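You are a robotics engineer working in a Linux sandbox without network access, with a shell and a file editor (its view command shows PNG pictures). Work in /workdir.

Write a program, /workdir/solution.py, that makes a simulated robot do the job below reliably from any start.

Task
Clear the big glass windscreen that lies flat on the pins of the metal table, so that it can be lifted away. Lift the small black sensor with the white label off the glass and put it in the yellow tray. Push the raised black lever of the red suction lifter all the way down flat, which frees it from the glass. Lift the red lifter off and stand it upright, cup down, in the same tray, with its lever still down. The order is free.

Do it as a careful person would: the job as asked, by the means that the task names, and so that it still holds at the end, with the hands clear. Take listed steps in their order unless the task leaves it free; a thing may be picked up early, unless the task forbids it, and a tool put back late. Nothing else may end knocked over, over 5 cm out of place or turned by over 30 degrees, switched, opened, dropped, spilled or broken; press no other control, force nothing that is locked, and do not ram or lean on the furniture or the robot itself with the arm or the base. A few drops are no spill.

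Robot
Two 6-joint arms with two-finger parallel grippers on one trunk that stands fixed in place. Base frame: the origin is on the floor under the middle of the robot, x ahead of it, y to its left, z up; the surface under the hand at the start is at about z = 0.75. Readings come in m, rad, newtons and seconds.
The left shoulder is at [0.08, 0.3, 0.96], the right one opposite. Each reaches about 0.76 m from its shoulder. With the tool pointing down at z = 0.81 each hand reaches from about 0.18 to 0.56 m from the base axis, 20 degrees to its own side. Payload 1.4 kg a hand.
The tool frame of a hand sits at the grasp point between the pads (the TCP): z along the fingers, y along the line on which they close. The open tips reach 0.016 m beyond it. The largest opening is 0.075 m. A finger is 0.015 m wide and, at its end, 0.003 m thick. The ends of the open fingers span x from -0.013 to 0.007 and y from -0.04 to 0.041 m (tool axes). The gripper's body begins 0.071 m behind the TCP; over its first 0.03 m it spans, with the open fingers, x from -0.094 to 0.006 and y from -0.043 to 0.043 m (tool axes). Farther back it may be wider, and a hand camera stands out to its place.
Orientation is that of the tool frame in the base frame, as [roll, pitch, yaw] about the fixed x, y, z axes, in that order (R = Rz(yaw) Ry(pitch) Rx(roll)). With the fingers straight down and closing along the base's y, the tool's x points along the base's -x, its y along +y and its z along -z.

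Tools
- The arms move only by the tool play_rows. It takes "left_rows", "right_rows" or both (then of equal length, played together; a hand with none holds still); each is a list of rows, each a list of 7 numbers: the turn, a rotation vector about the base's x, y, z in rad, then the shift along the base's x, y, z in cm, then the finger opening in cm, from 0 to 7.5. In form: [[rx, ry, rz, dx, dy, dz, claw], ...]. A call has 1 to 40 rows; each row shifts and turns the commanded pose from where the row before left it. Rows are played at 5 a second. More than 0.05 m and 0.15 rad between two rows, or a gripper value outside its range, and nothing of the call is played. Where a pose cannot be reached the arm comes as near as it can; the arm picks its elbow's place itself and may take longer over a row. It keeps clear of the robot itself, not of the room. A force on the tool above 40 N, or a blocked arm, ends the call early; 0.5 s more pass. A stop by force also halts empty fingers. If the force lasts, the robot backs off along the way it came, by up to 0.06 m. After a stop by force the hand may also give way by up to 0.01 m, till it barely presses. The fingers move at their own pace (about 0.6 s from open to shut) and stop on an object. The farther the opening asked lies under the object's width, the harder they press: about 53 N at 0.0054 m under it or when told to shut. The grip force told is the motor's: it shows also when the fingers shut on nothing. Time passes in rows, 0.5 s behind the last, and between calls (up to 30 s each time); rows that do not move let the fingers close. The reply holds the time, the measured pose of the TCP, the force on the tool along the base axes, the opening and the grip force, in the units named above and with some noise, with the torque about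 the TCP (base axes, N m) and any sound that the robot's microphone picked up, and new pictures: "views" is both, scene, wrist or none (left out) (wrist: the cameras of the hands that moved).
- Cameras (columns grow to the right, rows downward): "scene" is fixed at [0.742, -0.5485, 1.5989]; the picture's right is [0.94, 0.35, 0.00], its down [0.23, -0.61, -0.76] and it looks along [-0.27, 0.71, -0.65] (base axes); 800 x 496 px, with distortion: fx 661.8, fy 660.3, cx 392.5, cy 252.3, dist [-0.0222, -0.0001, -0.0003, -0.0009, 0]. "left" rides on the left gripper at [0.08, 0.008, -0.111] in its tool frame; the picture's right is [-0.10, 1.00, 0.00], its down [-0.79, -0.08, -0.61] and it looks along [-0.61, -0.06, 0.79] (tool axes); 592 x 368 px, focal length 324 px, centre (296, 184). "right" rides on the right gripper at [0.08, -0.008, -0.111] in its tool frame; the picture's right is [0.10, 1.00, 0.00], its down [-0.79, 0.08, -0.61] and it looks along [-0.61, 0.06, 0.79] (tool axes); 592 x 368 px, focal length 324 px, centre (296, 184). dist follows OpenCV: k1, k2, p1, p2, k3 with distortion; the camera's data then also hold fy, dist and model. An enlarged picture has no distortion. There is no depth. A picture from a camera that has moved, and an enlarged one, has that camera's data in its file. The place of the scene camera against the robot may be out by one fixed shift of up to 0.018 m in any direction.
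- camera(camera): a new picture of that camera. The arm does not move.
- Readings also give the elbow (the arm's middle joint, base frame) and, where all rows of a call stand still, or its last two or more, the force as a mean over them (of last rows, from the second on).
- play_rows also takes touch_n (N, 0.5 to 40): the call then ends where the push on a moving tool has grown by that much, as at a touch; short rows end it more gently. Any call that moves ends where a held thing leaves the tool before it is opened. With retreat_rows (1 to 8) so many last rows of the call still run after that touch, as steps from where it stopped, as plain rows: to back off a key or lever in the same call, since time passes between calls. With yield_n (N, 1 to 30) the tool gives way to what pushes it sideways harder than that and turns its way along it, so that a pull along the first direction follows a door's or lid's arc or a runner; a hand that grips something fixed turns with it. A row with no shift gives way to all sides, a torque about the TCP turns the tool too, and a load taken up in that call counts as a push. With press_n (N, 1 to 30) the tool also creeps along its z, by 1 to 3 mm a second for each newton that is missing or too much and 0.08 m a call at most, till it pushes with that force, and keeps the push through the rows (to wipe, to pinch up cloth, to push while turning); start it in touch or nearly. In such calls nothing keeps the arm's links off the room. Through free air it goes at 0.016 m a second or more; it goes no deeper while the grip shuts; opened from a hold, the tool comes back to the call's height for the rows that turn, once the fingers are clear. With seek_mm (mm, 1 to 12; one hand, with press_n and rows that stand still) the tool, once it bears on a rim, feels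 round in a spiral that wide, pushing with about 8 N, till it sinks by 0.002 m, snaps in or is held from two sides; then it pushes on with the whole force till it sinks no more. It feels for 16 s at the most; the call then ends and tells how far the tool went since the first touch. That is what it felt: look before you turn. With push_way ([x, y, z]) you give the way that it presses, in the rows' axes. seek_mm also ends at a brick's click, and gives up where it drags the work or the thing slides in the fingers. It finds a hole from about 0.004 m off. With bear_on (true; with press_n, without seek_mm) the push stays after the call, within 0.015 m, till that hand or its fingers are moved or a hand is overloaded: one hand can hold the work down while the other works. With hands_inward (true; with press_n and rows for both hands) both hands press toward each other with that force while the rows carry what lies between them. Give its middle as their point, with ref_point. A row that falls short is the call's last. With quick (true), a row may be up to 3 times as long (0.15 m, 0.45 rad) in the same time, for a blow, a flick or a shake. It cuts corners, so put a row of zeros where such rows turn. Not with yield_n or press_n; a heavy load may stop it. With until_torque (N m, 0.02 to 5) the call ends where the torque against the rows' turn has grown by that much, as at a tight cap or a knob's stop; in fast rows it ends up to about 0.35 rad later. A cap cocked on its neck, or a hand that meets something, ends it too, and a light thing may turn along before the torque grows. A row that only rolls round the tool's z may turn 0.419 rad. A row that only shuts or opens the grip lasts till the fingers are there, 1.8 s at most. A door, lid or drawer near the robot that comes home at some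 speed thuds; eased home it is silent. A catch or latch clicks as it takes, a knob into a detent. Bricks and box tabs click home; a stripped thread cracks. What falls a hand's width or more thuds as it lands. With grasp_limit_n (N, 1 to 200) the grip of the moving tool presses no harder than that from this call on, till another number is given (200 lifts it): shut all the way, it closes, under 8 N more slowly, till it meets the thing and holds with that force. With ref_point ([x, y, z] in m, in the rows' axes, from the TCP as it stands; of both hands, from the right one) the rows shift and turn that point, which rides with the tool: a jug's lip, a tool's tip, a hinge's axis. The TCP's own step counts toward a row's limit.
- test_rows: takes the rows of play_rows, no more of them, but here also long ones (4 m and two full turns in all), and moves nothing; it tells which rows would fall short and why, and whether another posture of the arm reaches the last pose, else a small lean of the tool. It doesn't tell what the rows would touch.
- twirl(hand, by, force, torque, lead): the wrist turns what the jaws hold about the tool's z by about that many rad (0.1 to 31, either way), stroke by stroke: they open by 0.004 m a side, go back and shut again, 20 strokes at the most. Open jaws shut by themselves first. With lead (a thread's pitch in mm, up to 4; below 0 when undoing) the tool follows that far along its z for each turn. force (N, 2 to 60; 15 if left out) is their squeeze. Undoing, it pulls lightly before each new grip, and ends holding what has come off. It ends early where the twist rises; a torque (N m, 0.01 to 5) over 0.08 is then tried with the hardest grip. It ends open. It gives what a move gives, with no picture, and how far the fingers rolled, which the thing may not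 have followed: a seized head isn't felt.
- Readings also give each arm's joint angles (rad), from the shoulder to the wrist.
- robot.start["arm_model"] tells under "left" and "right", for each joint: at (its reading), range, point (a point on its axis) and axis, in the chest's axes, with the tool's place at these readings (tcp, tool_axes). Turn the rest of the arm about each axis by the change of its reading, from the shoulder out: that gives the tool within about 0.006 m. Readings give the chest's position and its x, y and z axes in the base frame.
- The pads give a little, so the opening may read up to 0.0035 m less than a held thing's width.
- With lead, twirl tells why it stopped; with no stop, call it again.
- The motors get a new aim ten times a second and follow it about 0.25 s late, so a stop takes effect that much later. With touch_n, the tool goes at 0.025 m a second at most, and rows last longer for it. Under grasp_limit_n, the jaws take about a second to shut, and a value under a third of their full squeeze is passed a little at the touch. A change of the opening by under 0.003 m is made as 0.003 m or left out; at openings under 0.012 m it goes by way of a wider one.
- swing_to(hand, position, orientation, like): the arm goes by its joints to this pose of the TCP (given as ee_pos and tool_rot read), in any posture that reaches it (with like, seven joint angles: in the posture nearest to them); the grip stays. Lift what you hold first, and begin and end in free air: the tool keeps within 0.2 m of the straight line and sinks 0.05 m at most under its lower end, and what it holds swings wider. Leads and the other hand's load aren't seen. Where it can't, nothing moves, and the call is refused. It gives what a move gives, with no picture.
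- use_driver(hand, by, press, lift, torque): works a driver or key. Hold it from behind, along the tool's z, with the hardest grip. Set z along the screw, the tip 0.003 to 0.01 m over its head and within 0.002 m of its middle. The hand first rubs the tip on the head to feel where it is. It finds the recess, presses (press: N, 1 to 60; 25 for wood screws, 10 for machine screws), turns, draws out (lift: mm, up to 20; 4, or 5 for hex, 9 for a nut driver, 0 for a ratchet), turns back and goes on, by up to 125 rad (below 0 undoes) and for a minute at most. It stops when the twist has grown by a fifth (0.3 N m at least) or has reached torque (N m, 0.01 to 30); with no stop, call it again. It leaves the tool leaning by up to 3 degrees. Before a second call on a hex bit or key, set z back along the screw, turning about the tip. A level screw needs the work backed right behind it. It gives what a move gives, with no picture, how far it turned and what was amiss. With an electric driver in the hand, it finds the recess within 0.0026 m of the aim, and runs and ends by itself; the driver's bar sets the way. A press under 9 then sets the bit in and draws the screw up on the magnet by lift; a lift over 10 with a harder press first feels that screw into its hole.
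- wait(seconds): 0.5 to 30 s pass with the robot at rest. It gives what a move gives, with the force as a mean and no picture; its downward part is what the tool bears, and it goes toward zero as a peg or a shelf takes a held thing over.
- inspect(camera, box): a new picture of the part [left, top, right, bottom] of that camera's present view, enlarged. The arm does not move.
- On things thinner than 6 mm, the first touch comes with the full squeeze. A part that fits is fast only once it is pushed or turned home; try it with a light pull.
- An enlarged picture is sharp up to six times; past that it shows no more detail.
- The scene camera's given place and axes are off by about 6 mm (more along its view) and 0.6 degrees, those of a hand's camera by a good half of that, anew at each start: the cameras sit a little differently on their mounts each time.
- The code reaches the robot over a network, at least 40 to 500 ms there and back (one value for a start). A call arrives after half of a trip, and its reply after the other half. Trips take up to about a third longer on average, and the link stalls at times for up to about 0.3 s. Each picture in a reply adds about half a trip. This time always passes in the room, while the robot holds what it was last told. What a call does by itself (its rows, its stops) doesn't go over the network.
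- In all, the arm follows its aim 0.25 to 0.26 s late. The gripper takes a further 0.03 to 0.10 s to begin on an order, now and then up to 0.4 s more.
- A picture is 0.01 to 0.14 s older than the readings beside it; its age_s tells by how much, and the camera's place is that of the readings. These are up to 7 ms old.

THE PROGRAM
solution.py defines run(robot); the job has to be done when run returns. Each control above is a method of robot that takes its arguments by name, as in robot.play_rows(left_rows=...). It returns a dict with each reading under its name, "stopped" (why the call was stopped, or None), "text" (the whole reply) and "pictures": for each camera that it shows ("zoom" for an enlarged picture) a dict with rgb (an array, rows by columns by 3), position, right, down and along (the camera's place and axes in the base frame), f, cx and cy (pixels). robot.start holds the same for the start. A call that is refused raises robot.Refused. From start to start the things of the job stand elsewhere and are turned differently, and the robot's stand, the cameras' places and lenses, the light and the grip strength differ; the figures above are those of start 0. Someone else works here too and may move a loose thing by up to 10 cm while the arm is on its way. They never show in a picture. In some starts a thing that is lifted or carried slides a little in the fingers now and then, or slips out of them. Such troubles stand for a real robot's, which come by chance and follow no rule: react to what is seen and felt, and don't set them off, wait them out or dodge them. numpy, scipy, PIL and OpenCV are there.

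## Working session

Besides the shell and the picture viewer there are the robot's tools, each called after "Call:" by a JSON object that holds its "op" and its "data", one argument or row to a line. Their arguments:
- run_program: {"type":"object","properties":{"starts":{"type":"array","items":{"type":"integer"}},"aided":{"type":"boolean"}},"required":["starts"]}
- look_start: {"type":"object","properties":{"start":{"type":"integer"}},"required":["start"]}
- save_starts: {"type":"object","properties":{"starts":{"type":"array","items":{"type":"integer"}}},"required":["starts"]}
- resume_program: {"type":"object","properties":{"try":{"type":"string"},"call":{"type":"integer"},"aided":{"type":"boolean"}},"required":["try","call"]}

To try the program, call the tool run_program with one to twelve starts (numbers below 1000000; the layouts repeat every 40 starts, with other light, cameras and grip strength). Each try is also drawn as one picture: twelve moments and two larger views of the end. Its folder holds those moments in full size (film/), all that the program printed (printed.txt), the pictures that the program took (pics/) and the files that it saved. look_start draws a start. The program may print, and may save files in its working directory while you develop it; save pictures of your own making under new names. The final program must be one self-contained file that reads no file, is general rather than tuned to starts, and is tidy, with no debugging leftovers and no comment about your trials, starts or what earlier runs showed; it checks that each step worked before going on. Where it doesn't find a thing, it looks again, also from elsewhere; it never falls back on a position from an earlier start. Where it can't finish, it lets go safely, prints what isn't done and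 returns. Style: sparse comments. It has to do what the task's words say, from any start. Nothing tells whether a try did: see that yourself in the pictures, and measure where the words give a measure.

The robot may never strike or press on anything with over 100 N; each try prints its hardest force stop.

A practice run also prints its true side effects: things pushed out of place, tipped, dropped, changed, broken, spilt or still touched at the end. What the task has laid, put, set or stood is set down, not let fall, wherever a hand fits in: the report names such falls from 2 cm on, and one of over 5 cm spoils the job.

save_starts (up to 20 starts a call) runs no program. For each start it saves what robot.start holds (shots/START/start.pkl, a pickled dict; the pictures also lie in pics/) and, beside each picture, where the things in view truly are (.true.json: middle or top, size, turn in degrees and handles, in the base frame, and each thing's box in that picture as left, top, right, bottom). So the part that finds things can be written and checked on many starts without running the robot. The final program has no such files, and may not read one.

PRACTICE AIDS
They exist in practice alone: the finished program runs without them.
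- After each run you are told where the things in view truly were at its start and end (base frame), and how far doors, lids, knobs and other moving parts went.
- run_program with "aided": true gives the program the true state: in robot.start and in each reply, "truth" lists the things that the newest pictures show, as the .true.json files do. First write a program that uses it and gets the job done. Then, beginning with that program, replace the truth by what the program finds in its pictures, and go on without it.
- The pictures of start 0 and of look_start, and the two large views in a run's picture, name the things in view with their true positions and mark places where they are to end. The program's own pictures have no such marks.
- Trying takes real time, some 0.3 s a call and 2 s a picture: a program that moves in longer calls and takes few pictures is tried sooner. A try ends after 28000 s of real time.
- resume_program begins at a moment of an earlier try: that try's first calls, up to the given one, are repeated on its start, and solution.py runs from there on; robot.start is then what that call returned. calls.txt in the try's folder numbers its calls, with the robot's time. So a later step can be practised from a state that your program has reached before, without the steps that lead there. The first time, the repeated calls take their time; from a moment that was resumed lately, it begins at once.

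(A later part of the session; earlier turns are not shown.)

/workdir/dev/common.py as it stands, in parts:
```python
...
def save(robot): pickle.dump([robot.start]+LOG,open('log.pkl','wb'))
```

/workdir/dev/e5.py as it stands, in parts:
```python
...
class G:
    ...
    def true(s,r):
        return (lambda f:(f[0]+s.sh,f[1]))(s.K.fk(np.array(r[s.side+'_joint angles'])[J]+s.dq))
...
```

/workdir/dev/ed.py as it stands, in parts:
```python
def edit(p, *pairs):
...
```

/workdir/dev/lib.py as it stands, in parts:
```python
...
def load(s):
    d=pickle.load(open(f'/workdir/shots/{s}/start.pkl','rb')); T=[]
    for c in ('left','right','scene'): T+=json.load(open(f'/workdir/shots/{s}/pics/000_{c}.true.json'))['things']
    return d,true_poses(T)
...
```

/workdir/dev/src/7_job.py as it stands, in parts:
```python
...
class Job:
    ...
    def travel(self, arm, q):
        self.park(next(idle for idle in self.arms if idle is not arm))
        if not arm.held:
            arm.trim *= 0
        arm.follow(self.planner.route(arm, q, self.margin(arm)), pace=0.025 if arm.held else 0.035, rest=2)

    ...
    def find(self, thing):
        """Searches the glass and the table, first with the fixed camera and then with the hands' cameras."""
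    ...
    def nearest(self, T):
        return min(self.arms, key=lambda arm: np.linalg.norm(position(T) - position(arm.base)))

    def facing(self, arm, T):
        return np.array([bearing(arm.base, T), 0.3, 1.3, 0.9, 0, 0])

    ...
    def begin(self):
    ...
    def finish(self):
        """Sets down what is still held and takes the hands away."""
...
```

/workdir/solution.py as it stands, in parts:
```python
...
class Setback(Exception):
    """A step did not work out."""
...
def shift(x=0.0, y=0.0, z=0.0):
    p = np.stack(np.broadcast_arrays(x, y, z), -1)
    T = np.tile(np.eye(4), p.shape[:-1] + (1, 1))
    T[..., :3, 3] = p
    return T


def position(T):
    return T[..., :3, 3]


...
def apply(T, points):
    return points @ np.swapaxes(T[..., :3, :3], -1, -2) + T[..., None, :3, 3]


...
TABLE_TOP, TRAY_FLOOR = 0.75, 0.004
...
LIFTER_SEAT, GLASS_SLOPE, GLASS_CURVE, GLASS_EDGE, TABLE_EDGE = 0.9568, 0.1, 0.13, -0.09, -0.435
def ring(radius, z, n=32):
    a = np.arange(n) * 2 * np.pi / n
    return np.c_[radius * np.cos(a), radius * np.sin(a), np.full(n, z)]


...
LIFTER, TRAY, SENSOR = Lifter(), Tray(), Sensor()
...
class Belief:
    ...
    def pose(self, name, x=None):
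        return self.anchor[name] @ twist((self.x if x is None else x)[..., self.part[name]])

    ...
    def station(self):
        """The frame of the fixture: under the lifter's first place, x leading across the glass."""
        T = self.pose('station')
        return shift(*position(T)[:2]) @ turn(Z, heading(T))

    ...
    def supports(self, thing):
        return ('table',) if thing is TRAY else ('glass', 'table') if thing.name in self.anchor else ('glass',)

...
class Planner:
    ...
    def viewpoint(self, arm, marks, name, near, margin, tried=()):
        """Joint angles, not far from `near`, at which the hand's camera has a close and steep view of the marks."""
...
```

```bash
cd /workdir && sed -n 1360,1720p solution.py
```

```text
                self.look(arm, thing, arm.goal)
            except NoView:
                if not arm.held:
                    raise
        stages = self.belief.pose(thing.name) @ relative @ arm.hold
        if np.abs(untwist(inverse(stages[1]) @ plan.stages[1]) / ([7 * DEG] * 3 + [0.015] * 3)).max() > 1:
            raise Setback(f'the {thing.name} has moved, or what the hand holds')
        if not confirmed:
            self.travel(arm, arm.reach(stages[0]))
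        arm.slide(stages[0])
        arm.settle()
        return stages

    # ------------------------------------------------------------ looking

    def survey(self, *things):
        view = self.belief.scene_view(self.robot.camera(camera='scene')['pictures']['scene'])
        held = [arm.held for arm in self.arms]
        seen = {thing.name for thing in things if thing.name not in held and self.belief.sight(thing, view)}
        self.lost -= seen
        return len(seen) == len(things)

    def glance(self, arm, thing):
        """Sights the thing with the hand's camera, and whatever else is in plain view."""
        belief, picture = self.belief, self.robot.camera(camera=arm.side)['pictures'][arm.side]
        if arm.held == 'lifter':
            arm.hold = belief.hold(picture, arm.side, arm.hold)
        view = belief.hand_view(arm.side, picture, arm.q, arm.load, arm.unhidden())
        seen = {thing.name} if belief.sight(thing, view) else set()
        for other in THINGS.values():
            if other is not thing and other.name in belief.anchor and other.name != arm.held:
                plain = self.planner.showing(arm, arm.q[None], apply(belief.pose(other.name), other.marks))[0] > 0.7
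                if plain and belief.sight(other, view, roam=other is SENSOR):
                    seen.add(other.name)
        self.seen[arm.side] |= seen
        self.lost -= seen
        if thing is LIFTER and 'lifter' in seen:
            lifter = inverse(view.pose(belief.x)) @ belief.pose('lifter')
            self.planner.lever = lever_angle(view, lifter, self.planner.lever)
        return thing.name in seen

    def look(self, arm, thing, near):
        """Takes the hand's camera to a good view of the thing, near the joint angles of the work."""
        tried = []
        for _ in range(3):
            marks = apply(self.belief.pose(thing.name), thing.marks)
            self.travel(arm, self.planner.viewpoint(arm, marks, thing.name, near, self.margin(arm), tried))
            if self.glance(arm, thing):
                return
            tried.append(position(arm.tool() @ self.belief.camera(arm.side)))
            if self.survey(thing) and arm.held:
                return
        self.find(thing)
        raise Setback(f'the {thing.name} was not where it was expected')

    def find(self, thing):
        """Searches the glass and the table, first with the fixed camera and then with the hands' cameras."""
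        busy = [arm for arm in self.arms if arm.held]
        if not busy:
            for arm in self.arms:
                self.park(arm)
        if self.survey(thing):
            return
        for support in self.belief.supports(thing):
            for x, y in REGIONS[support]:
                area = shift(x, y, LIFTER_SEAT if support == 'glass' else TABLE_TOP)
                marks = apply(area, ring(0.17 if thing is TRAY else 0.12, 0, 10))
                arm = busy[0] if busy else self.nearest(area)
                try:
                    self.travel(arm, self.planner.viewpoint(arm, marks, thing.name, self.facing(arm, area), 0.06))
                except Setback:
                    continue
                if self.glance(arm, thing):
                    self.seen[arm.side].discard(thing.name)
                    return
        self.setbacks[thing.name] += 3
        raise Setback(f'the {thing.name} is nowhere to be seen')

    def nearest(self, T):
        return min(self.arms, key=lambda arm: np.linalg.norm(position(T) - position(arm.base)))

    def facing(self, arm, T):
        return np.array([bearing(arm.base, T), 0.3, 1.3, 0.9, 0, 0])

    def acquaint(self, arm):
        """Views of the large things tell how the arm truly stands."""
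        for thing in (LIFTER, TRAY):
            if thing.name not in self.seen[arm.side]:
                self.look(arm, thing, self.facing(arm, self.belief.pose(thing.name)))

    def prepare(self, make_plan, thing):
        """Plans, looks at the thing closely with the chosen arm, and plans again."""
        plan = make_plan(self.arms)
        arm = plan.arm or self.nearest(self.belief.pose(thing.name))
        self.acquaint(arm)
        self.look(arm, thing, arm.solve(plan.stages[0]) if plan.arm and slack(arm.solve(plan.stages[0])) > 0
                  else self.facing(arm, self.belief.pose(thing.name)))
        plan = make_plan([arm])
        if not plan.arm:
            raise Setback(f'the {arm.side} arm cannot get at the {thing.name}')
        return plan

    # ------------------------------------------------------------ the tray

    def pull_tray(self):
        """Draws a tray that lies far under the robot's shelf out by a little, once."""
        plan = self.prepare(lambda arms: cheapest(map(self.planner.tray_pull, arms)), TRAY)
        arm, (_, inside, drawn, *away) = plan.arm, self.approach(plan, TRAY)
        self.pulled = True
        arm.slide(inside, pace=0.008)
        arm.settle()
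        arm.slide(drawn, pace=0.005)
        arm.slide(*away)
        way = position(drawn) - position(inside)
        self.belief.put('tray', shift(*way * TRAY_PULL / np.linalg.norm(way)) @ self.belief.pose('tray'))
        self.look(arm, TRAY, arm.goal)

    # ------------------------------------------------------------ the sensor

    def cup_costs(self):
        if self.belief.support('lifter') == 'tray':
            return np.zeros(1)
        grasps = [grasp for arm in self.arms for grasp in self.planner.bar_grasps(arm, ignore=['lever', 'sensor'])]
        costs = np.array([min((grasp.cost + self.planner.lifter_spots(grasp.arm, grasp.hold, corner).cost
                               for grasp in grasps), default=np.inf) for corner in CUP_CORNERS])
        return np.minimum(costs, 20) - min(costs.min(), 20)

    def sensor_plan(self, arms):
        """A grasp if there is a fair one, else a drag that leads to one."""
        S, cup_costs, best = self.belief.pose('sensor'), self.cup_costs(), Plan()
        on_glass = self.belief.support('sensor') == 'glass'
        regrasp = REGRASP if on_glass else np.inf
        for arm in arms:
            plans = self.planner.sensor_grasps(arm, S)
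            if on_glass and cheapest(plans).cost > 3:
                drag = self.planner.sensor_drag(arm, S)
                plans.append(drag._replace(cost=drag.cost + 1))
            for plan in sorted(plans, key=lambda plan: plan.cost):
                if plan.cost + 1 < best.cost:
                    hold = placed(pointing(0, 45 * DEG), (0, 0, 0.013), PINCH) if plan.hold is None else plan.hold
                    onward = self.planner.sensor_spots(arm, hold, cup_costs).cost
                    best = cheapest([best, plan._replace(cost=plan.cost + min(onward, regrasp))])
        return best

    def fetch_sensor(self):
        plan = self.prepare(self.sensor_plan, SENSOR)
        arm = plan.arm
        stages = self.approach(plan, SENSOR)
        if plan.hold is None:
            self.drag_sensor(arm, stages)
            return
        arm.slide(stages[1], pace=0.008)
        arm.settle(0.006, 2)
        if arm.miss()[Z] > 0.01:
            arm.slide(stages[0])
            raise Setback('a finger met something on its way round the sensor')
        arm.settle()
        arm.grip(0)
        if abs(arm.width - 2 * SENSOR_HALF @ np.abs(plan.hold[:2, Y])) > 0.005:
            arm.grip(OPEN)
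            arm.slide(stages[0])
            raise Setback('the grasp missed the sensor')
        arm.held, arm.hold = 'sensor', plan.hold
        arm.slide(stages[2])

    def drag_sensor(self, arm, stages):
        """Goes only so far that the finger, slipping as it did last time, stays on the sensor's top."""
        S, path = self.belief.pose('sensor'), np.vstack([line(*stages[1:3]), line(*stages[2:])[1:]])
        tips = position(path @ shift(*TIP))
        way = (tips[-1] - tips[0]) * [1, 1, 0] / np.linalg.norm((tips[-1] - tips[0])[:2])
        room = (position(S) - tips[0]) @ way + SENSOR_HALF[X] - 0.006
        last = np.flatnonzero((tips - tips[0]) @ way < max(room / self.slip, 0.012))[-1]
        stroke = (tips[last] - tips[0]) @ way
        press = np.clip((WRIST_GIVE + self.belief.wrist_error(arm.side)) / WRIST_YIELD, 2, DRAG_PRESS)
        arm.slide(path[0], pace=0.005)
        arm.slide(path[0], force=(0, 0, -press))
        arm.slide(*path[1:last + 1], pace=0.006, force=press * (0.7 * way - [0, 0, 1]))
        arm.slide(path[last])
        arm.slide(path[last] @ inverse(stages[1]) @ stages[0])
        self.belief.put('sensor', self.belief.resting(SENSOR, 'glass', *(position(S) + stroke * way)[:2], heading(S)))
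        self.look(arm, SENSOR, arm.goal)
        followed = (position(self.belief.pose('sensor')) - position(S)) @ way / stroke
        self.slip = np.clip(1.2 - followed, 0.2, 1)
        if followed < 0.2:
            raise Setback('the sensor did not follow the finger')

    def place_sensor(self, arm):
        """After a fumble the hold is in doubt: the sensor goes down where there is room, to be taken anew."""
        planner = self.planner
        plan = planner.tray_middle(arm) if self.fumbles else planner.sensor_spots(arm, arm.hold, self.cup_costs())
        if self.fumbles or not plan.arm or plan.cost > REGRASP + 3 and self.belief.support('sensor') == 'glass':
            plan = cheapest([plan, planner.table_spots(arm)])
        self.set_down(plan)

    def sensor_in_way(self):
        """Whether the sensor lies so that the lifter can't be stood beside it."""
        return not self.belief.stowed('lifter') and self.planner.cup_places()[1].max() < 0.006

    # ------------------------------------------------------------ the lifter

    def push_lever(self):
        plan = self.prepare(lambda arms: cheapest(map(self.planner.lever_push, arms)), LIFTER)
        if self.planner.lever < LEVER_RAISED / 4:
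            return
        arm = plan.arm
        stages = self.approach(plan, LIFTER)
        for stage, angle in zip(stages[1:], LEVER_ARC):
            arm.slide(stage, pace=0.005, force=(self.belief.pose('lifter') @ turn(Y, angle))[:3, Z] * -3)
        arm.slide(stages[-1])
        self.planner.lever = 0

    def lifter_plan(self, arms):
        regrasp = 2 * REGRASP if self.belief.support('lifter') == 'glass' else np.inf
        return cheapest(grasp._replace(cost=grasp.cost + min(self.planner.lifter_spots(arm, grasp.hold).cost, regrasp))
                        for arm in arms for grasp in self.planner.bar_grasps(arm))

    def fetch_lifter(self):
        plan = self.prepare(self.lifter_plan, LIFTER)
        if self.planner.lever > LEVER_RAISED / 4:
            raise Setback('the lever is not down')
        arm = plan.arm
        before, around, lifted = self.approach(plan, LIFTER)
        arm.slide(around, pace=0.008)
        arm.settle()
        arm.grip(0)
        if abs(arm.width - 2 * BAR_RADIUS) > 0.004:
            arm.grip(plan.claw)
            arm.slide(before)
            raise Setback("the grasp missed the lifter's bar")
        arm.held, arm.hold = 'lifter', inverse(self.belief.pose('lifter')) @ arm.tool()
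        for share, T in zip((0.5, 1, 1), line(around, lifted, 4)[1:]):
            arm.load = share * LIFTER_WEIGHT
            arm.slide(T, pace=0.006)
        arm.settle(0.005, 2)

    def place_lifter(self, arm):
        plan = self.planner.lifter_spots(arm, arm.hold)
        self.set_down(plan if plan.arm and self.fumbles < 3 else self.planner.table_spots(arm))

    def set_down(self, plan):
        if not plan.arm:
            raise Setback('there is no way to set it down')
        arm, thing = plan.arm, THINGS[plan.arm.held]
        over, low, down, back = self.approach(plan, TRAY)
        arm.slide(low, pace=0.008)
        arm.settle(0.012, 1)
        if arm.miss()[Z] < 0.012:
            arm.settle()
            if thing is SENSOR:
                arm.slide(raised(down, 0.008), pace=0.005)
            arm.slide(raised(down, -0.003), pace=0.005)
        if position(arm.tool())[Z] - position(down)[Z] > (0.02 if thing is SENSOR else 0.014):
            self.fumbles += 1
            arm.slide(low, over)
            self.survey(TRAY, SENSOR, LIFTER)
            raise Setback(f'the {thing.name} met something on its way down')
        if thing is SENSOR and arm.miss()[Z] > 0.003:
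            arm.slide(raised(down, arm.miss()[Z] - 0.003), pace=0.005)
        self.release(arm, plan.claw)
        arm.slide(back, pace=0.008)
        self.look(arm, thing, arm.goal)
        self.setbacks[thing.name] += not self.belief.stowed(thing.name)

    def release(self, arm, claw):
        thing = THINGS[arm.held]
        for share in (0.5, 0) if arm.load else ():
            arm.load, arm.trim = share * arm.load, share * arm.trim
            arm.follow([arm.goal])
        T = arm.tool() @ inverse(arm.hold)
        arm.grip(claw)
        arm.forget_cargo()
        self.fumbles = 0
        self.belief.put(thing.name, self.belief.resting(thing, 'table', *position(T)[:2], heading(T)))

    # ------------------------------------------------------------ the whole

    def begin(self):
        view = self.belief.scene_view(self.robot.start['pictures']['scene'])
        if self.belief.sight(LIFTER, view):
            self.belief.sight(TRAY, view)
            self.belief.sight(SENSOR, view)
        for arm in self.arms:
            arm.follow([arm.solve(raised(arm.tool(), 0.06)), arm.goal - [0, 0.55, 0, 0, 0, 0], PARKED[arm.side]])
            arm.anchor(arm.aim)

    def undone(self):
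        """What is left to do, by the thing that it concerns."""
        chores, held = {}, [arm.held for arm in self.arms]
        for name in ('sensor', 'lifter'):
            if name in held or name in self.lost or not self.belief.stowed(name):
                chores[name] = f'the {name} does not stand in the tray'
            elif name == 'sensor' and self.sensor_in_way():
                chores[name] = 'the sensor leaves no room for the lifter'
        if self.planner.lever > LEVER_RAISED / 4:
            chores['lifter'] = chores.get('lifter', 'the lifter is in the tray') + ' and its lever is not down'
        return chores

    def step(self, name):
        for thing in (LIFTER, TRAY, THINGS[name]):
            if thing.name not in self.belief.anchor or thing.name in self.lost:
                self.find(thing)
        arm = next((arm for arm in self.arms if arm.held), None)
        if arm:
            (self.place_sensor if arm.held == 'sensor' else self.place_lifter)(arm)
        elif not self.pulled and not self.setbacks[name] // 3 and self.planner.tray_overhung():
            self.pull_tray()
        elif name == 'sensor' and (self.belief.stowed('lifter') or self.sensor_plan(self.arms).cost < 12):
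            self.fetch_sensor()
        elif self.planner.lever > LEVER_RAISED / 4:
            self.push_lever()
        else:
            self.fetch_lifter()

    def check_cargo(self):
        for arm in self.arms:
            if arm.emptied():
                T = arm.tool() @ inverse(arm.hold)
                support = 'glass' if np.isfinite(self.belief.ground('glass', *position(T)[:2])) else 'table'
                self.belief.put(arm.held, self.belief.resting(THINGS[arm.held], support, *position(T)[:2], heading(T)))
                self.lost.add(arm.held)
                arm.forget_cargo()

    def finish(self):
        """Sets down what is still held and takes the hands away."""
        for arm in 3 * self.arms:
            with suppress(*self.troubles):
                self.check_cargo()
                if arm.held:
                    self.set_down(self.planner.table_spots(arm))
            with suppress(*self.troubles):
                self.park(arm)

    def chores(self):
        """What is left to do and still worth trying, the most promising first."""
        names = [name for name in self.undone() if self.setbacks[name] + self.setbacks['tray'] < PATIENCE]
        held = [arm.held for arm in self.arms]
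        return sorted(names, key=lambda name: (name not in held, 2 * self.setbacks[name] // PATIENCE))

    def run(self):
        with suppress(*self.troubles):
            self.begin()
        for _ in range(4 * PATIENCE):
            if not self.chores():
                self.finish()
                self.survey(TRAY, SENSOR, LIFTER)
            if not self.chores():
                break
            name = self.chores()[0]
            try:
                self.step(name)
            except self.troubles as setback:
                print(f'Setback: {setback}.')
                self.setbacks[name] += 1
                self.check_cargo()
        self.finish()
        print('Not done: ' + '; '.join(self.undone().values()) + '.' if self.undone() else 'Done.')


def run(robot):
    Job(robot).run()
```

```bash
cd /workdir; ls runs/041_start235/pics | head -80 | tr '\n' ' '; cut -c1-100 runs/041_start235/calls.txt | sed -n 1,90p | tr '\n' ';'; cat dev/pics.py
```

```text
000_left.json 000_left.png 000_right.json 000_right.png 000_scene.json 000_scene.png 007_scene.json 007_scene.png 010_left.json 010_left.png 017_right.json 017_right.png 024_left.json 024_left.png 031_right.json 031_right.png 035_scene.json 035_scene.png 038_left.json 038_left.png 045_right.json 045_right.png 051_left.json 051_left.png 055_right.json 055_right.png 058_scene.json 058_scene.png 062_left.json 062_left.png 069_right.json 069_right.png 075_left.json 075_left.png 082_right.json 082_right.png 084_right.json 084_right.png 087_right.json 087_right.png 088_scene.json 088_scene.png 090_right.json 090_right.png 094_right.json 094_right.png 104_right.json 104_right.png 115_right.json 115_right.png 122_left.json 122_left.png 124_left.json 124_left.png 126_left.json 126_left.png 128_left.json 128_left.png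 138_left.json 138_left.png 155_left.json 155_left.png 161_right.json 161_right.png 164_right.json 164_right.png 175_right.json 175_right.png 178_right.json 178_right.png 213_right.json 213_right.png 214_scene.json 214_scene.png 250_right.json 250_right.png 253_scene.json 253_scene.png 1 10.9 s play_rows;2 11.9 s swing_to;3 20.5 s play_rows;4 21.6 s swing_to;5 21.9 s camera;6 31.6 s play_rows;7 31.9 s camera;8 41.2 s play_rows;9 48.0 s play_rows;10 54.5 s play_rows;11 54.8 s camera;12 62.6 s play_rows;13 69.2 s play_rows;14 77.1 s play_rows;15 77.4 s camera;16 85.5 s play_rows;17 90.7 s play_rows;18 95.7 s play_rows;19 96.0 s camera;20 101.4 s play_rows;21 106.4 s play_rows;22 106.8 s camera;23 116.2 s play_rows;24 116.5 s camera;25 125.3 s play_rows;26 132.8 s play_rows;27 139.8 s play_rows;28 140.1 s camera;29 147.4 s play_rows;30 153.6 s play_rows;31 161.6 s play_rows;32 161.9 s camera;33 170.5 s play_rows;34 179.4 s play_rows;35 179.7 s camera;36 188.6 s play_rows;37 188.9 s camera;38 194.9 s play_rows;39 199.9 s play_rows;40 200.2 s camera;41 205.9 s play_rows;42 210.7 s play_rows;43 217.4 s play_rows;44 223.9 s play_rows;45 224.2 s camera;46 230.5 s play_rows;47 235.7 s play_rows;48 240.8 s play_rows;49 245.8 s play_rows;50 246.0 s camera;51 253.6 s play_rows;52 258.4 s play_rows;53 264.1 s play_rows;54 269.5 s play_rows;55 269.7 s camera;56 277.1 s play_rows;57 277.4 s camera;58 285.1 s play_rows;59 285.4 s camera;60 288.9 s camera;61 296.5 s play_rows;62 296.9 s camera;63 303.0 s play_rows;64 308.0 s play_rows;65 308.3 s camera;66 312.8 s play_rows;67 315.6 s play_rows;68 317.2 s play_rows;69 318.9 s play_rows;70 320.7 s play_rows;71 323.1 s play_rows;72 330.3 s play_rows;73 336.6 s play_rows;74 336.9 s camera;75 339.0 s play_rows;76 340.6 s play_rows;77 342.2 s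 play_rows;78 344.8 s play_rows;79 347.2 s play_rows;80 349.3 s play_rows;81 351.1 s play_rows;82 353.9 s play_rows;83 357.8 s play_rows;84 358.3 s camera;85 369.9 s play_rows;86 375.9 s play_rows;87 382.8 s play_rows;88 389.6 s play_rows;89 389.8 s camera;90 398.6 s play_rows;import pickle,sys
from PIL import Image,ImageDraw
L=pickle.load(open(f'runs/{sys.argv[1]}/log.pkl','rb')); ns=list(map(int,sys.argv[2:]))
ims=[(e['n'],p['rgb']) for e in L[1:] for p in e['reply'].get('pictures',{}).values() if not ns or e['n'] in ns]
c=3 if len(ims)>4 else 2; w,h=(533,331) if c==3 else (740,460)
M=Image.new('RGB',(w*c,h*((len(ims)+c-1)//c)))
for i,(n,r) in enumerate(ims):
    a=Image.fromarray(r).resize((w,h),Image.LANCZOS); ImageDraw.Draw(a).text((5,5),str(n),fill=(0,255,0),font_size=20); M.paste(a,(w*(i%c),h*(i//c)))
M.save('/tmp/p.png')
```

View /workdir/runs/041_start235/film.png

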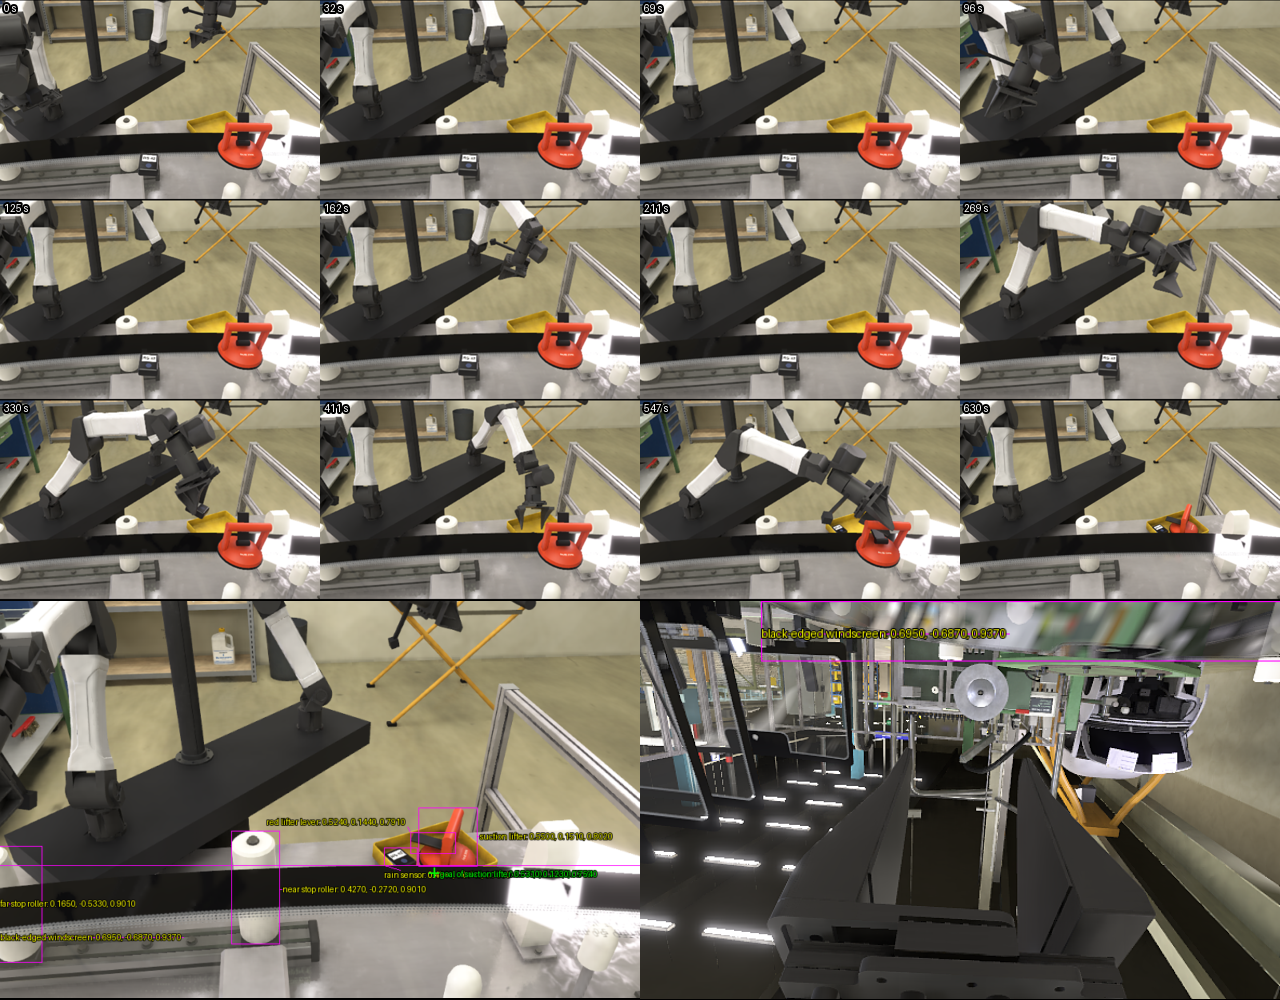

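```bash
cd /workdir && python3 - <<'E'
from PIL import Image,ImageDraw
import glob
fs=[f for f in sorted(glob.glob('runs/041_start235/pics/*.png')) if 'scene' not in f][2:14]
M=Image.new('RGB',(440*3,274*4))
for i,f in enumerate(fs):
    a=Image.open(f).convert('RGB').resize((440,274)); ImageDraw.Draw(a).text((5,5),f.split('/')[-1],fill=(0,255,0),font_size=18); M.paste(a,(440*(i%3),274*(i//3)))
M.save('/tmp/p.png')
E
```

```text
(no output)
```

View /tmp/p.png

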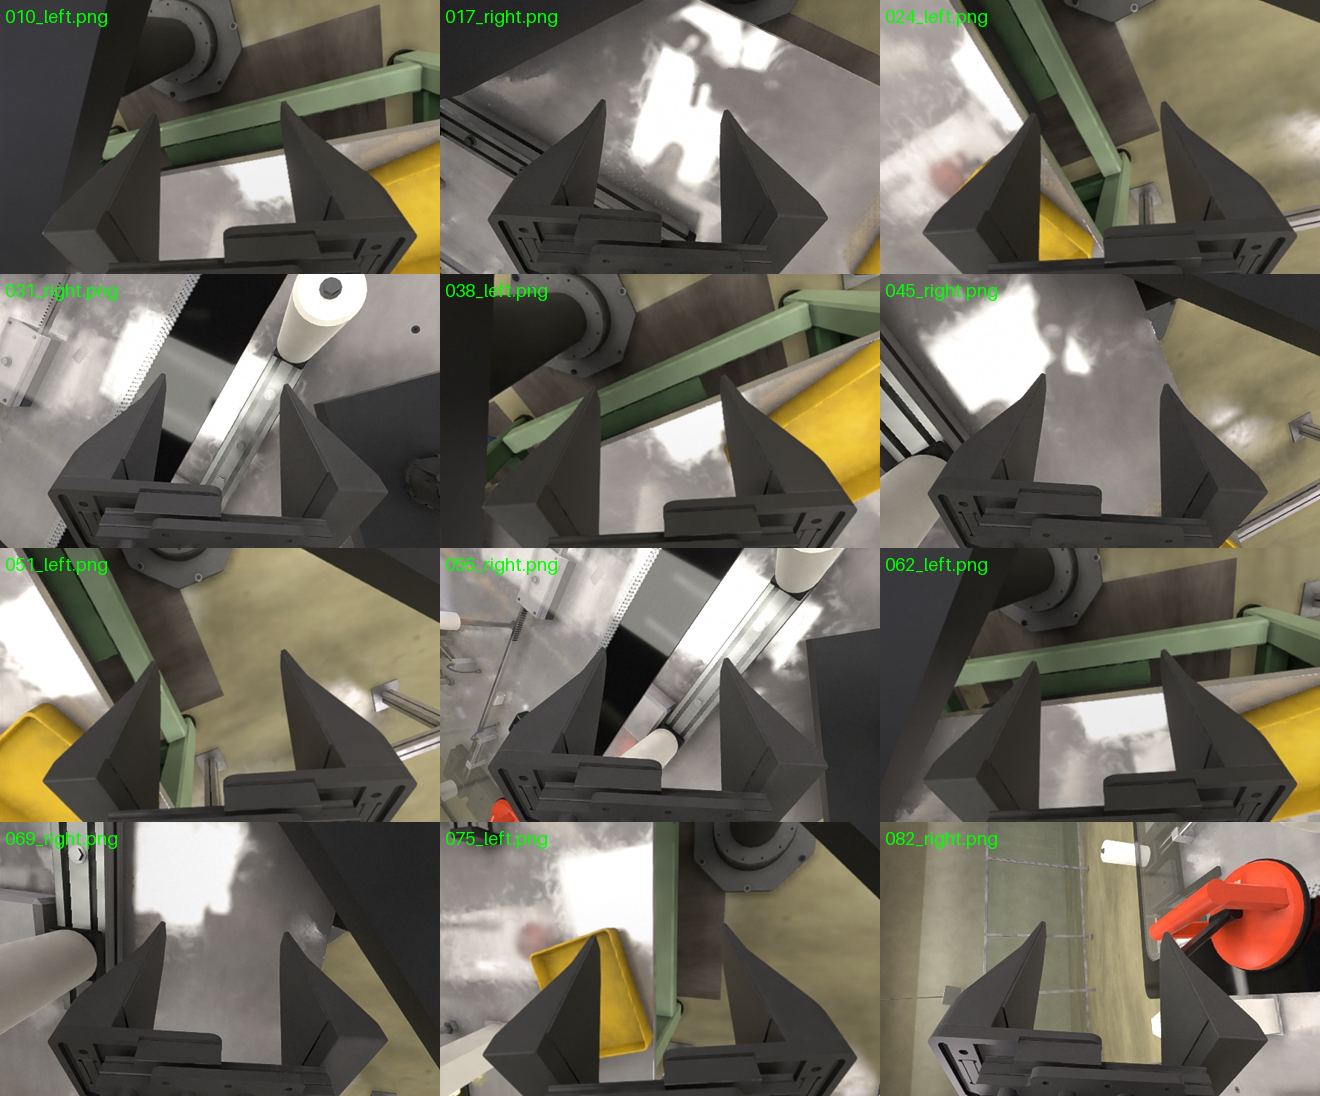

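```bash
cd /workdir && cp -r dev/src dev/src_v7 && cp solution.py dev/solution_v7.py && ls shots | tr '\n' ' '; python3 - <<'E'
import json,glob,numpy as np
f=sorted(glob.glob('shots/0/pics/*.true.json'))
print(f); print(open(f[0]).read()[:800])
E
grep -n "REGIONS" dev/src/*.py
```

```text
0 1 10 11 12 13 132 14 15 16 17 18 19 2 20 21 22 23 24 25 26 27 28 29 3 30 31 32 33 34 35 36 37 38 39 4 5 52 6 8 9 92 ['shots/0/pics/000_left.true.json', 'shots/0/pics/000_right.true.json', 'shots/0/pics/000_scene.true.json']
{"time_s": 0.0, "things": [{"name": "rain sensor", "centre": [0.784, -0.043, 0.98], "size": [0.046, 0.056, 0.022], "yaw": 12.0, "tilt": 4, "foot_top_z": [0.966, 0.993]}, {"name": "kit tray", "top": [0.369, 0.077, 0.754], "size": [0.192, 0.152], "yaw": -63.0}, {"name": "red lifter lever", "centre": [0.704, 0.106, 1.014], "handles": [[0.682, 0.11, 1.046]], "moves": "turns", "axis": [0.0, 1.0, -0.1], "pivot": [0.72, 0.104, 0.992], "now": 51.9, "shut_open": [0.0, 52.0]}, {"name": "suction lifter", "centre": [0.72, 0.106, 1.005], "size": [0.118, 0.118, 0.097], "yaw": -90.0, "tilt": 6, "foot_top_z": [0.951, 1.059], "handles": [[0.72, 0.109, 1.042]]}, {"name": "near stop roller", "centre": [0.594, -0.19, 0.901], "moves": "turns", "axis": [0.0, 0.0, 1.0], "pivot": [0.594, -0.19, 0.812], "now": 0.0
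dev/src/7_job.py:8:REGIONS = dict(glass=[(0.68, 0.1), (0.68, -0.14), (0.52, -0.4), (0.4, -0.58)],
dev/src/7_job.py:113:            for x, y in REGIONS[support]:
```

```bash
cd /workdir && python3 - <<'E'
import json,glob,numpy as np
rows=[]
for s in range(40):
    th={}
    for f in glob.glob(f'shots/{s}/pics/*.true.json'):
        for t in json.load(open(f))['things']: th.setdefault(t['name'],t)
    if 'suction lifter' not in th: print(s,'no lifter'); continue
    L=th['suction lifter']; a=np.radians(L['yaw']+90); R=np.array([[np.cos(a),np.sin(a)],[-np.sin(a),np.cos(a)]])
    c=np.array(L['centre'][:2])
    t=R@(np.array(th['kit tray']['top'][:2])-c) if 'kit tray' in th else None
    q=R@(np.array(th['rain sensor']['centre'][:2])-c) if 'rain sensor' in th else None
    print(s,c,L['yaw'],None if t is None else t.round(2),None if q is None else q.round(2))
E
```

```text
0 [0.72  0.106] -90.0 [-0.35 -0.03] [ 0.06 -0.15]
1 [0.62  0.106] -90.0 [-0.19 -0.06] [-0.  -0.2]
2 [0.57  0.056] -90.0 [-0.26 -0.04] [ 0.12 -0.18]
3 [ 0.584 -0.364] -135.0 [-0.31 -0.03] [ 0.1  -0.22]
4 [ 0.513 -0.364] -135.0 [-0.31  0.15] [ 0.09 -0.24]
5 [0.62  0.056] -90.0 [-0.19 -0.02] [ 0.05 -0.2 ]
6 [0.62  0.106] -90.0 [-0.32  0.2 ] [ 0.09 -0.22]
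7 no lifterTraceback (most recent call last):
  File "<stdin>", line 10, in <module>
KeyError: 'top'
```

```bash
cd /workdir && python3 - <<'E'
import json,glob,numpy as np
for s in range(40):
    th={}
    for f in glob.glob(f'shots/{s}/pics/*.true.json'):
        for t in json.load(open(f))['things']: th.setdefault(t['name'],{}).update(t)
    if 'suction lifter' not in th: print(s,'no lifter'); continue
    L=th['suction lifter']; a=np.radians(L['yaw']+90); R=np.array([[np.cos(a),np.sin(a)],[-np.sin(a),np.cos(a)]])
    c=np.array(L['centre'][:2])
    k=th.get('kit tray',{}); p=k.get('top',k.get('centre'))
    t=R@(np.array(p[:2])-c) if p else None
    q=R@(np.array(th['rain sensor']['centre'][:2])-c) if 'rain sensor' in th else None
    print(s,c,L['yaw'],None if t is None else t.round(2),None if q is None else q.round(2))
E
```

```text
0 [0.72  0.106] -90.0 [-0.35 -0.03] [ 0.06 -0.15]
1 [0.62  0.106] -90.0 [-0.19 -0.06] [-0.  -0.2]
2 [0.57  0.056] -90.0 [-0.26 -0.04] [ 0.12 -0.18]
3 [ 0.584 -0.364] -135.0 [-0.31 -0.03] [ 0.1  -0.22]
4 [ 0.513 -0.364] -135.0 [-0.31  0.15] [ 0.09 -0.24]
5 [0.62  0.056] -90.0 [-0.19 -0.02] [ 0.05 -0.2 ]
6 [0.62  0.106] -90.0 [-0.32  0.2 ] [ 0.09 -0.22]
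7 no lifter
8 [0.67  0.106] -90.0 [-0.28 -0.07] [-0.03 -0.18]
9 [0.62  0.106] -90.0 [-0.27 -0.18] [ 0.05 -0.22]
10 [0.67  0.056] -90.0 [-0.32 -0.11] [ 0.1 -0.2]
11 [0.62  0.106] -90.0 [-0.26  0.08] [ 0.02 -0.26]
12 [0.67  0.106] -90.0 [-0.23 -0.16] [ 0.03 -0.2 ]
13 [0.62  0.206] -90.0 [-0.22  0.06] [ 0.12 -0.14]
14 [0.62  0.106] -90.0 [-0.23 -0.08] [ 0.12 -0.23]
15 [0.67  0.156] -90.0 [-0.2   0.02] [ 0.05 -0.25]
16 [0.67  0.156] -90.0 [-0.26 -0.12] [ 0.06 -0.17]
17 [ 0.548 -0.399] -135.0 [-0.34 -0.13] [ 0.09 -0.21]
18 [0.67  0.156] -90.0 [-0.31 -0.24] [-0.01 -0.22]
19 [0.62  0.006] -90.0 [-0.3 -0.1] [ 0.13 -0.18]
20 [0.62  0.006] -90.0 [-0.32 -0.08] [ 0.07 -0.13]
21 [0.72  0.106] -90.0 [-0.33 -0.18] [-0.05 -0.22]
22 [0.67  0.056] -90.0 [-0.26 -0.2 ] [-0.05 -0.21]
23 [0.62  0.106] -90.0 [-0.29 -0.21] [ 0.07 -0.24]
24 [ 0.548 -0.399] -135.0 [-0.35 -0.05] [ 0.04 -0.14]
25 [0.67  0.106] -90.0 [-0.23  0.04] [-0.04 -0.25]
26 [0.62  0.106] -90.0 [-0.28  0.03] [ 0.09 -0.19]
27 [0.67  0.156] -90.0 [-0.32  0.02] [ 0.1  -0.16]
28 [0.67  0.156] -90.0 [-0.21 -0.05] [ 0.01 -0.22]
29 [0.62  0.006] -90.0 [-0.29  0.07] [ 0.04 -0.18]
30 [0.67  0.056] -90.0 [-0.33 -0.08] [-0.  -0.2]
31 [0.57  0.056] -90.0 [-0.28 -0.1 ] [ 0.1  -0.21]
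32 [0.62  0.056] -90.0 [-0.18 -0.01] [-0.01 -0.23]
33 [0.62  0.106] -90.0 [-0.28 -0.03] [ 0.03 -0.16]
34 [0.67  0.156] -90.0 [-0.3  -0.05] [ 0.1  -0.13]
35 [ 0.725 -0.152] -135.0 [-0.33  0.06] [ 0.04 -0.24]
36 [0.57  0.056] -90.0 [-0.27  0.05] [ 0.04 -0.21]
37 [0.67  0.156] -90.0 [-0.35 -0.03] [ 0.   -0.15]
38 [0.62  0.106] -90.0 [-0.32 -0.22] [ 0.09 -0.21]
39 [0.67  0.056] -90.0 [-0.33  0.08] [ 0.1  -0.24]
```

```bash
cd /workdir && python3 - <<'E'
exec(open('dev/ed.py').read())
edit('7_job.py',
("""REGIONS = dict(glass=[(0.68, 0.1), (0.68, -0.14), (0.52, -0.4), (0.4, -0.58)],
               table=[(0.38, 0.05), (0.36, -0.15), (0.36, 0.26), (0.22, -0.3)])
""",
"""AHEAD = [(0.68, 0.1), (0.68, -0.14), (0.52, -0.4), (0.4, -0.58)]
REGIONS = dict(glass=[(0.04, along, LIFTER_SEAT) for along in (-0.2, -0.04, -0.36, 0.12)],
               table=[(-0.28, along, TABLE_TOP) for along in (-0.02, -0.18, 0.14, -0.34, 0.3)])
"""),
("""        for support in self.belief.supports(thing):
            for x, y in REGIONS[support]:
                area = shift(x, y, LIFTER_SEAT if support == 'glass' else TABLE_TOP)
                marks = apply(area, ring(0.17 if thing is TRAY else 0.12, 0, 10))
                arm = busy[0] if busy else self.nearest(area)
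                try:
                    self.travel(arm, self.planner.viewpoint(arm, marks, thing.name, self.facing(arm, area), 0.06))
                except Setback:
                    continue
                if self.glance(arm, thing):
                    self.seen[arm.side].discard(thing.name)
                    return
        self.setbacks[thing.name] += 3
        raise Setback(f'the {thing.name} is nowhere to be seen')
""",
"""        for area in self.areas(thing):
            marks = apply(area, ring(0.17 if thing is TRAY else 0.12, 0, 10))
            arm = busy[0] if busy else self.nearest(area)
            try:
                self.travel(arm, self.planner.viewpoint(arm, marks, thing.name, self.facing(arm, area), 0.06))
            except Setback:
                continue
            if self.glance(arm, thing):
                self.seen[arm.side].discard(thing.name)
                return
        self.setbacks[thing.name] += 3
        raise Setback(f'the {thing.name} is nowhere to be seen')

    def areas(self, thing):
        \"\"\"Patches along the glass and the table or, until these are found, round the robot's front.\"\"\"
        belief = self.belief
        if 'station' not in belief.anchor:
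            return [shift(x, y, LIFTER_SEAT) for x, y in AHEAD]
        return [belief.station() @ shift(*place) for support in belief.supports(thing) for place in REGIONS[support]]
"""))
E
dev/build.sh final
cat > dev/search_test.py <<'E'


def run(robot):
    """Dev test: the fixed camera is denied the tray and the sensor; the hands have to find them."""
    job = Job(robot)
    sight = job.belief.sight
    scene = [False]
    scene_view, hand_view = job.belief.scene_view, job.belief.hand_view
    job.belief.scene_view = lambda *a: (scene.__setitem__(0, True), scene_view(*a))[1]
    job.belief.hand_view = lambda *a: (scene.__setitem__(0, False), hand_view(*a))[1]
    job.belief.sight = lambda thing, view, roam=True: (not scene[0] or thing is LIFTER) and sight(thing, view, roam)
    glance, count = job.glance, Counter()
    job.glance = lambda arm, thing: (count.update([thing.name]), glance(arm, thing))[1]
    job.begin()
    for thing in (LIFTER, TRAY, SENSOR):
        if thing.name not in job.belief.anchor:
            try:
                job.find(thing)
                print('FOUND', thing.name, count[thing.name], position(job.belief.pose(thing.name)).round(3))
            except Setback as e:
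                print('FAILED', e)
    job.finish()
E
cat dev/search_test.py >> solution.py; python3 -c "import solution"
```

```text
1725 solution.py
```

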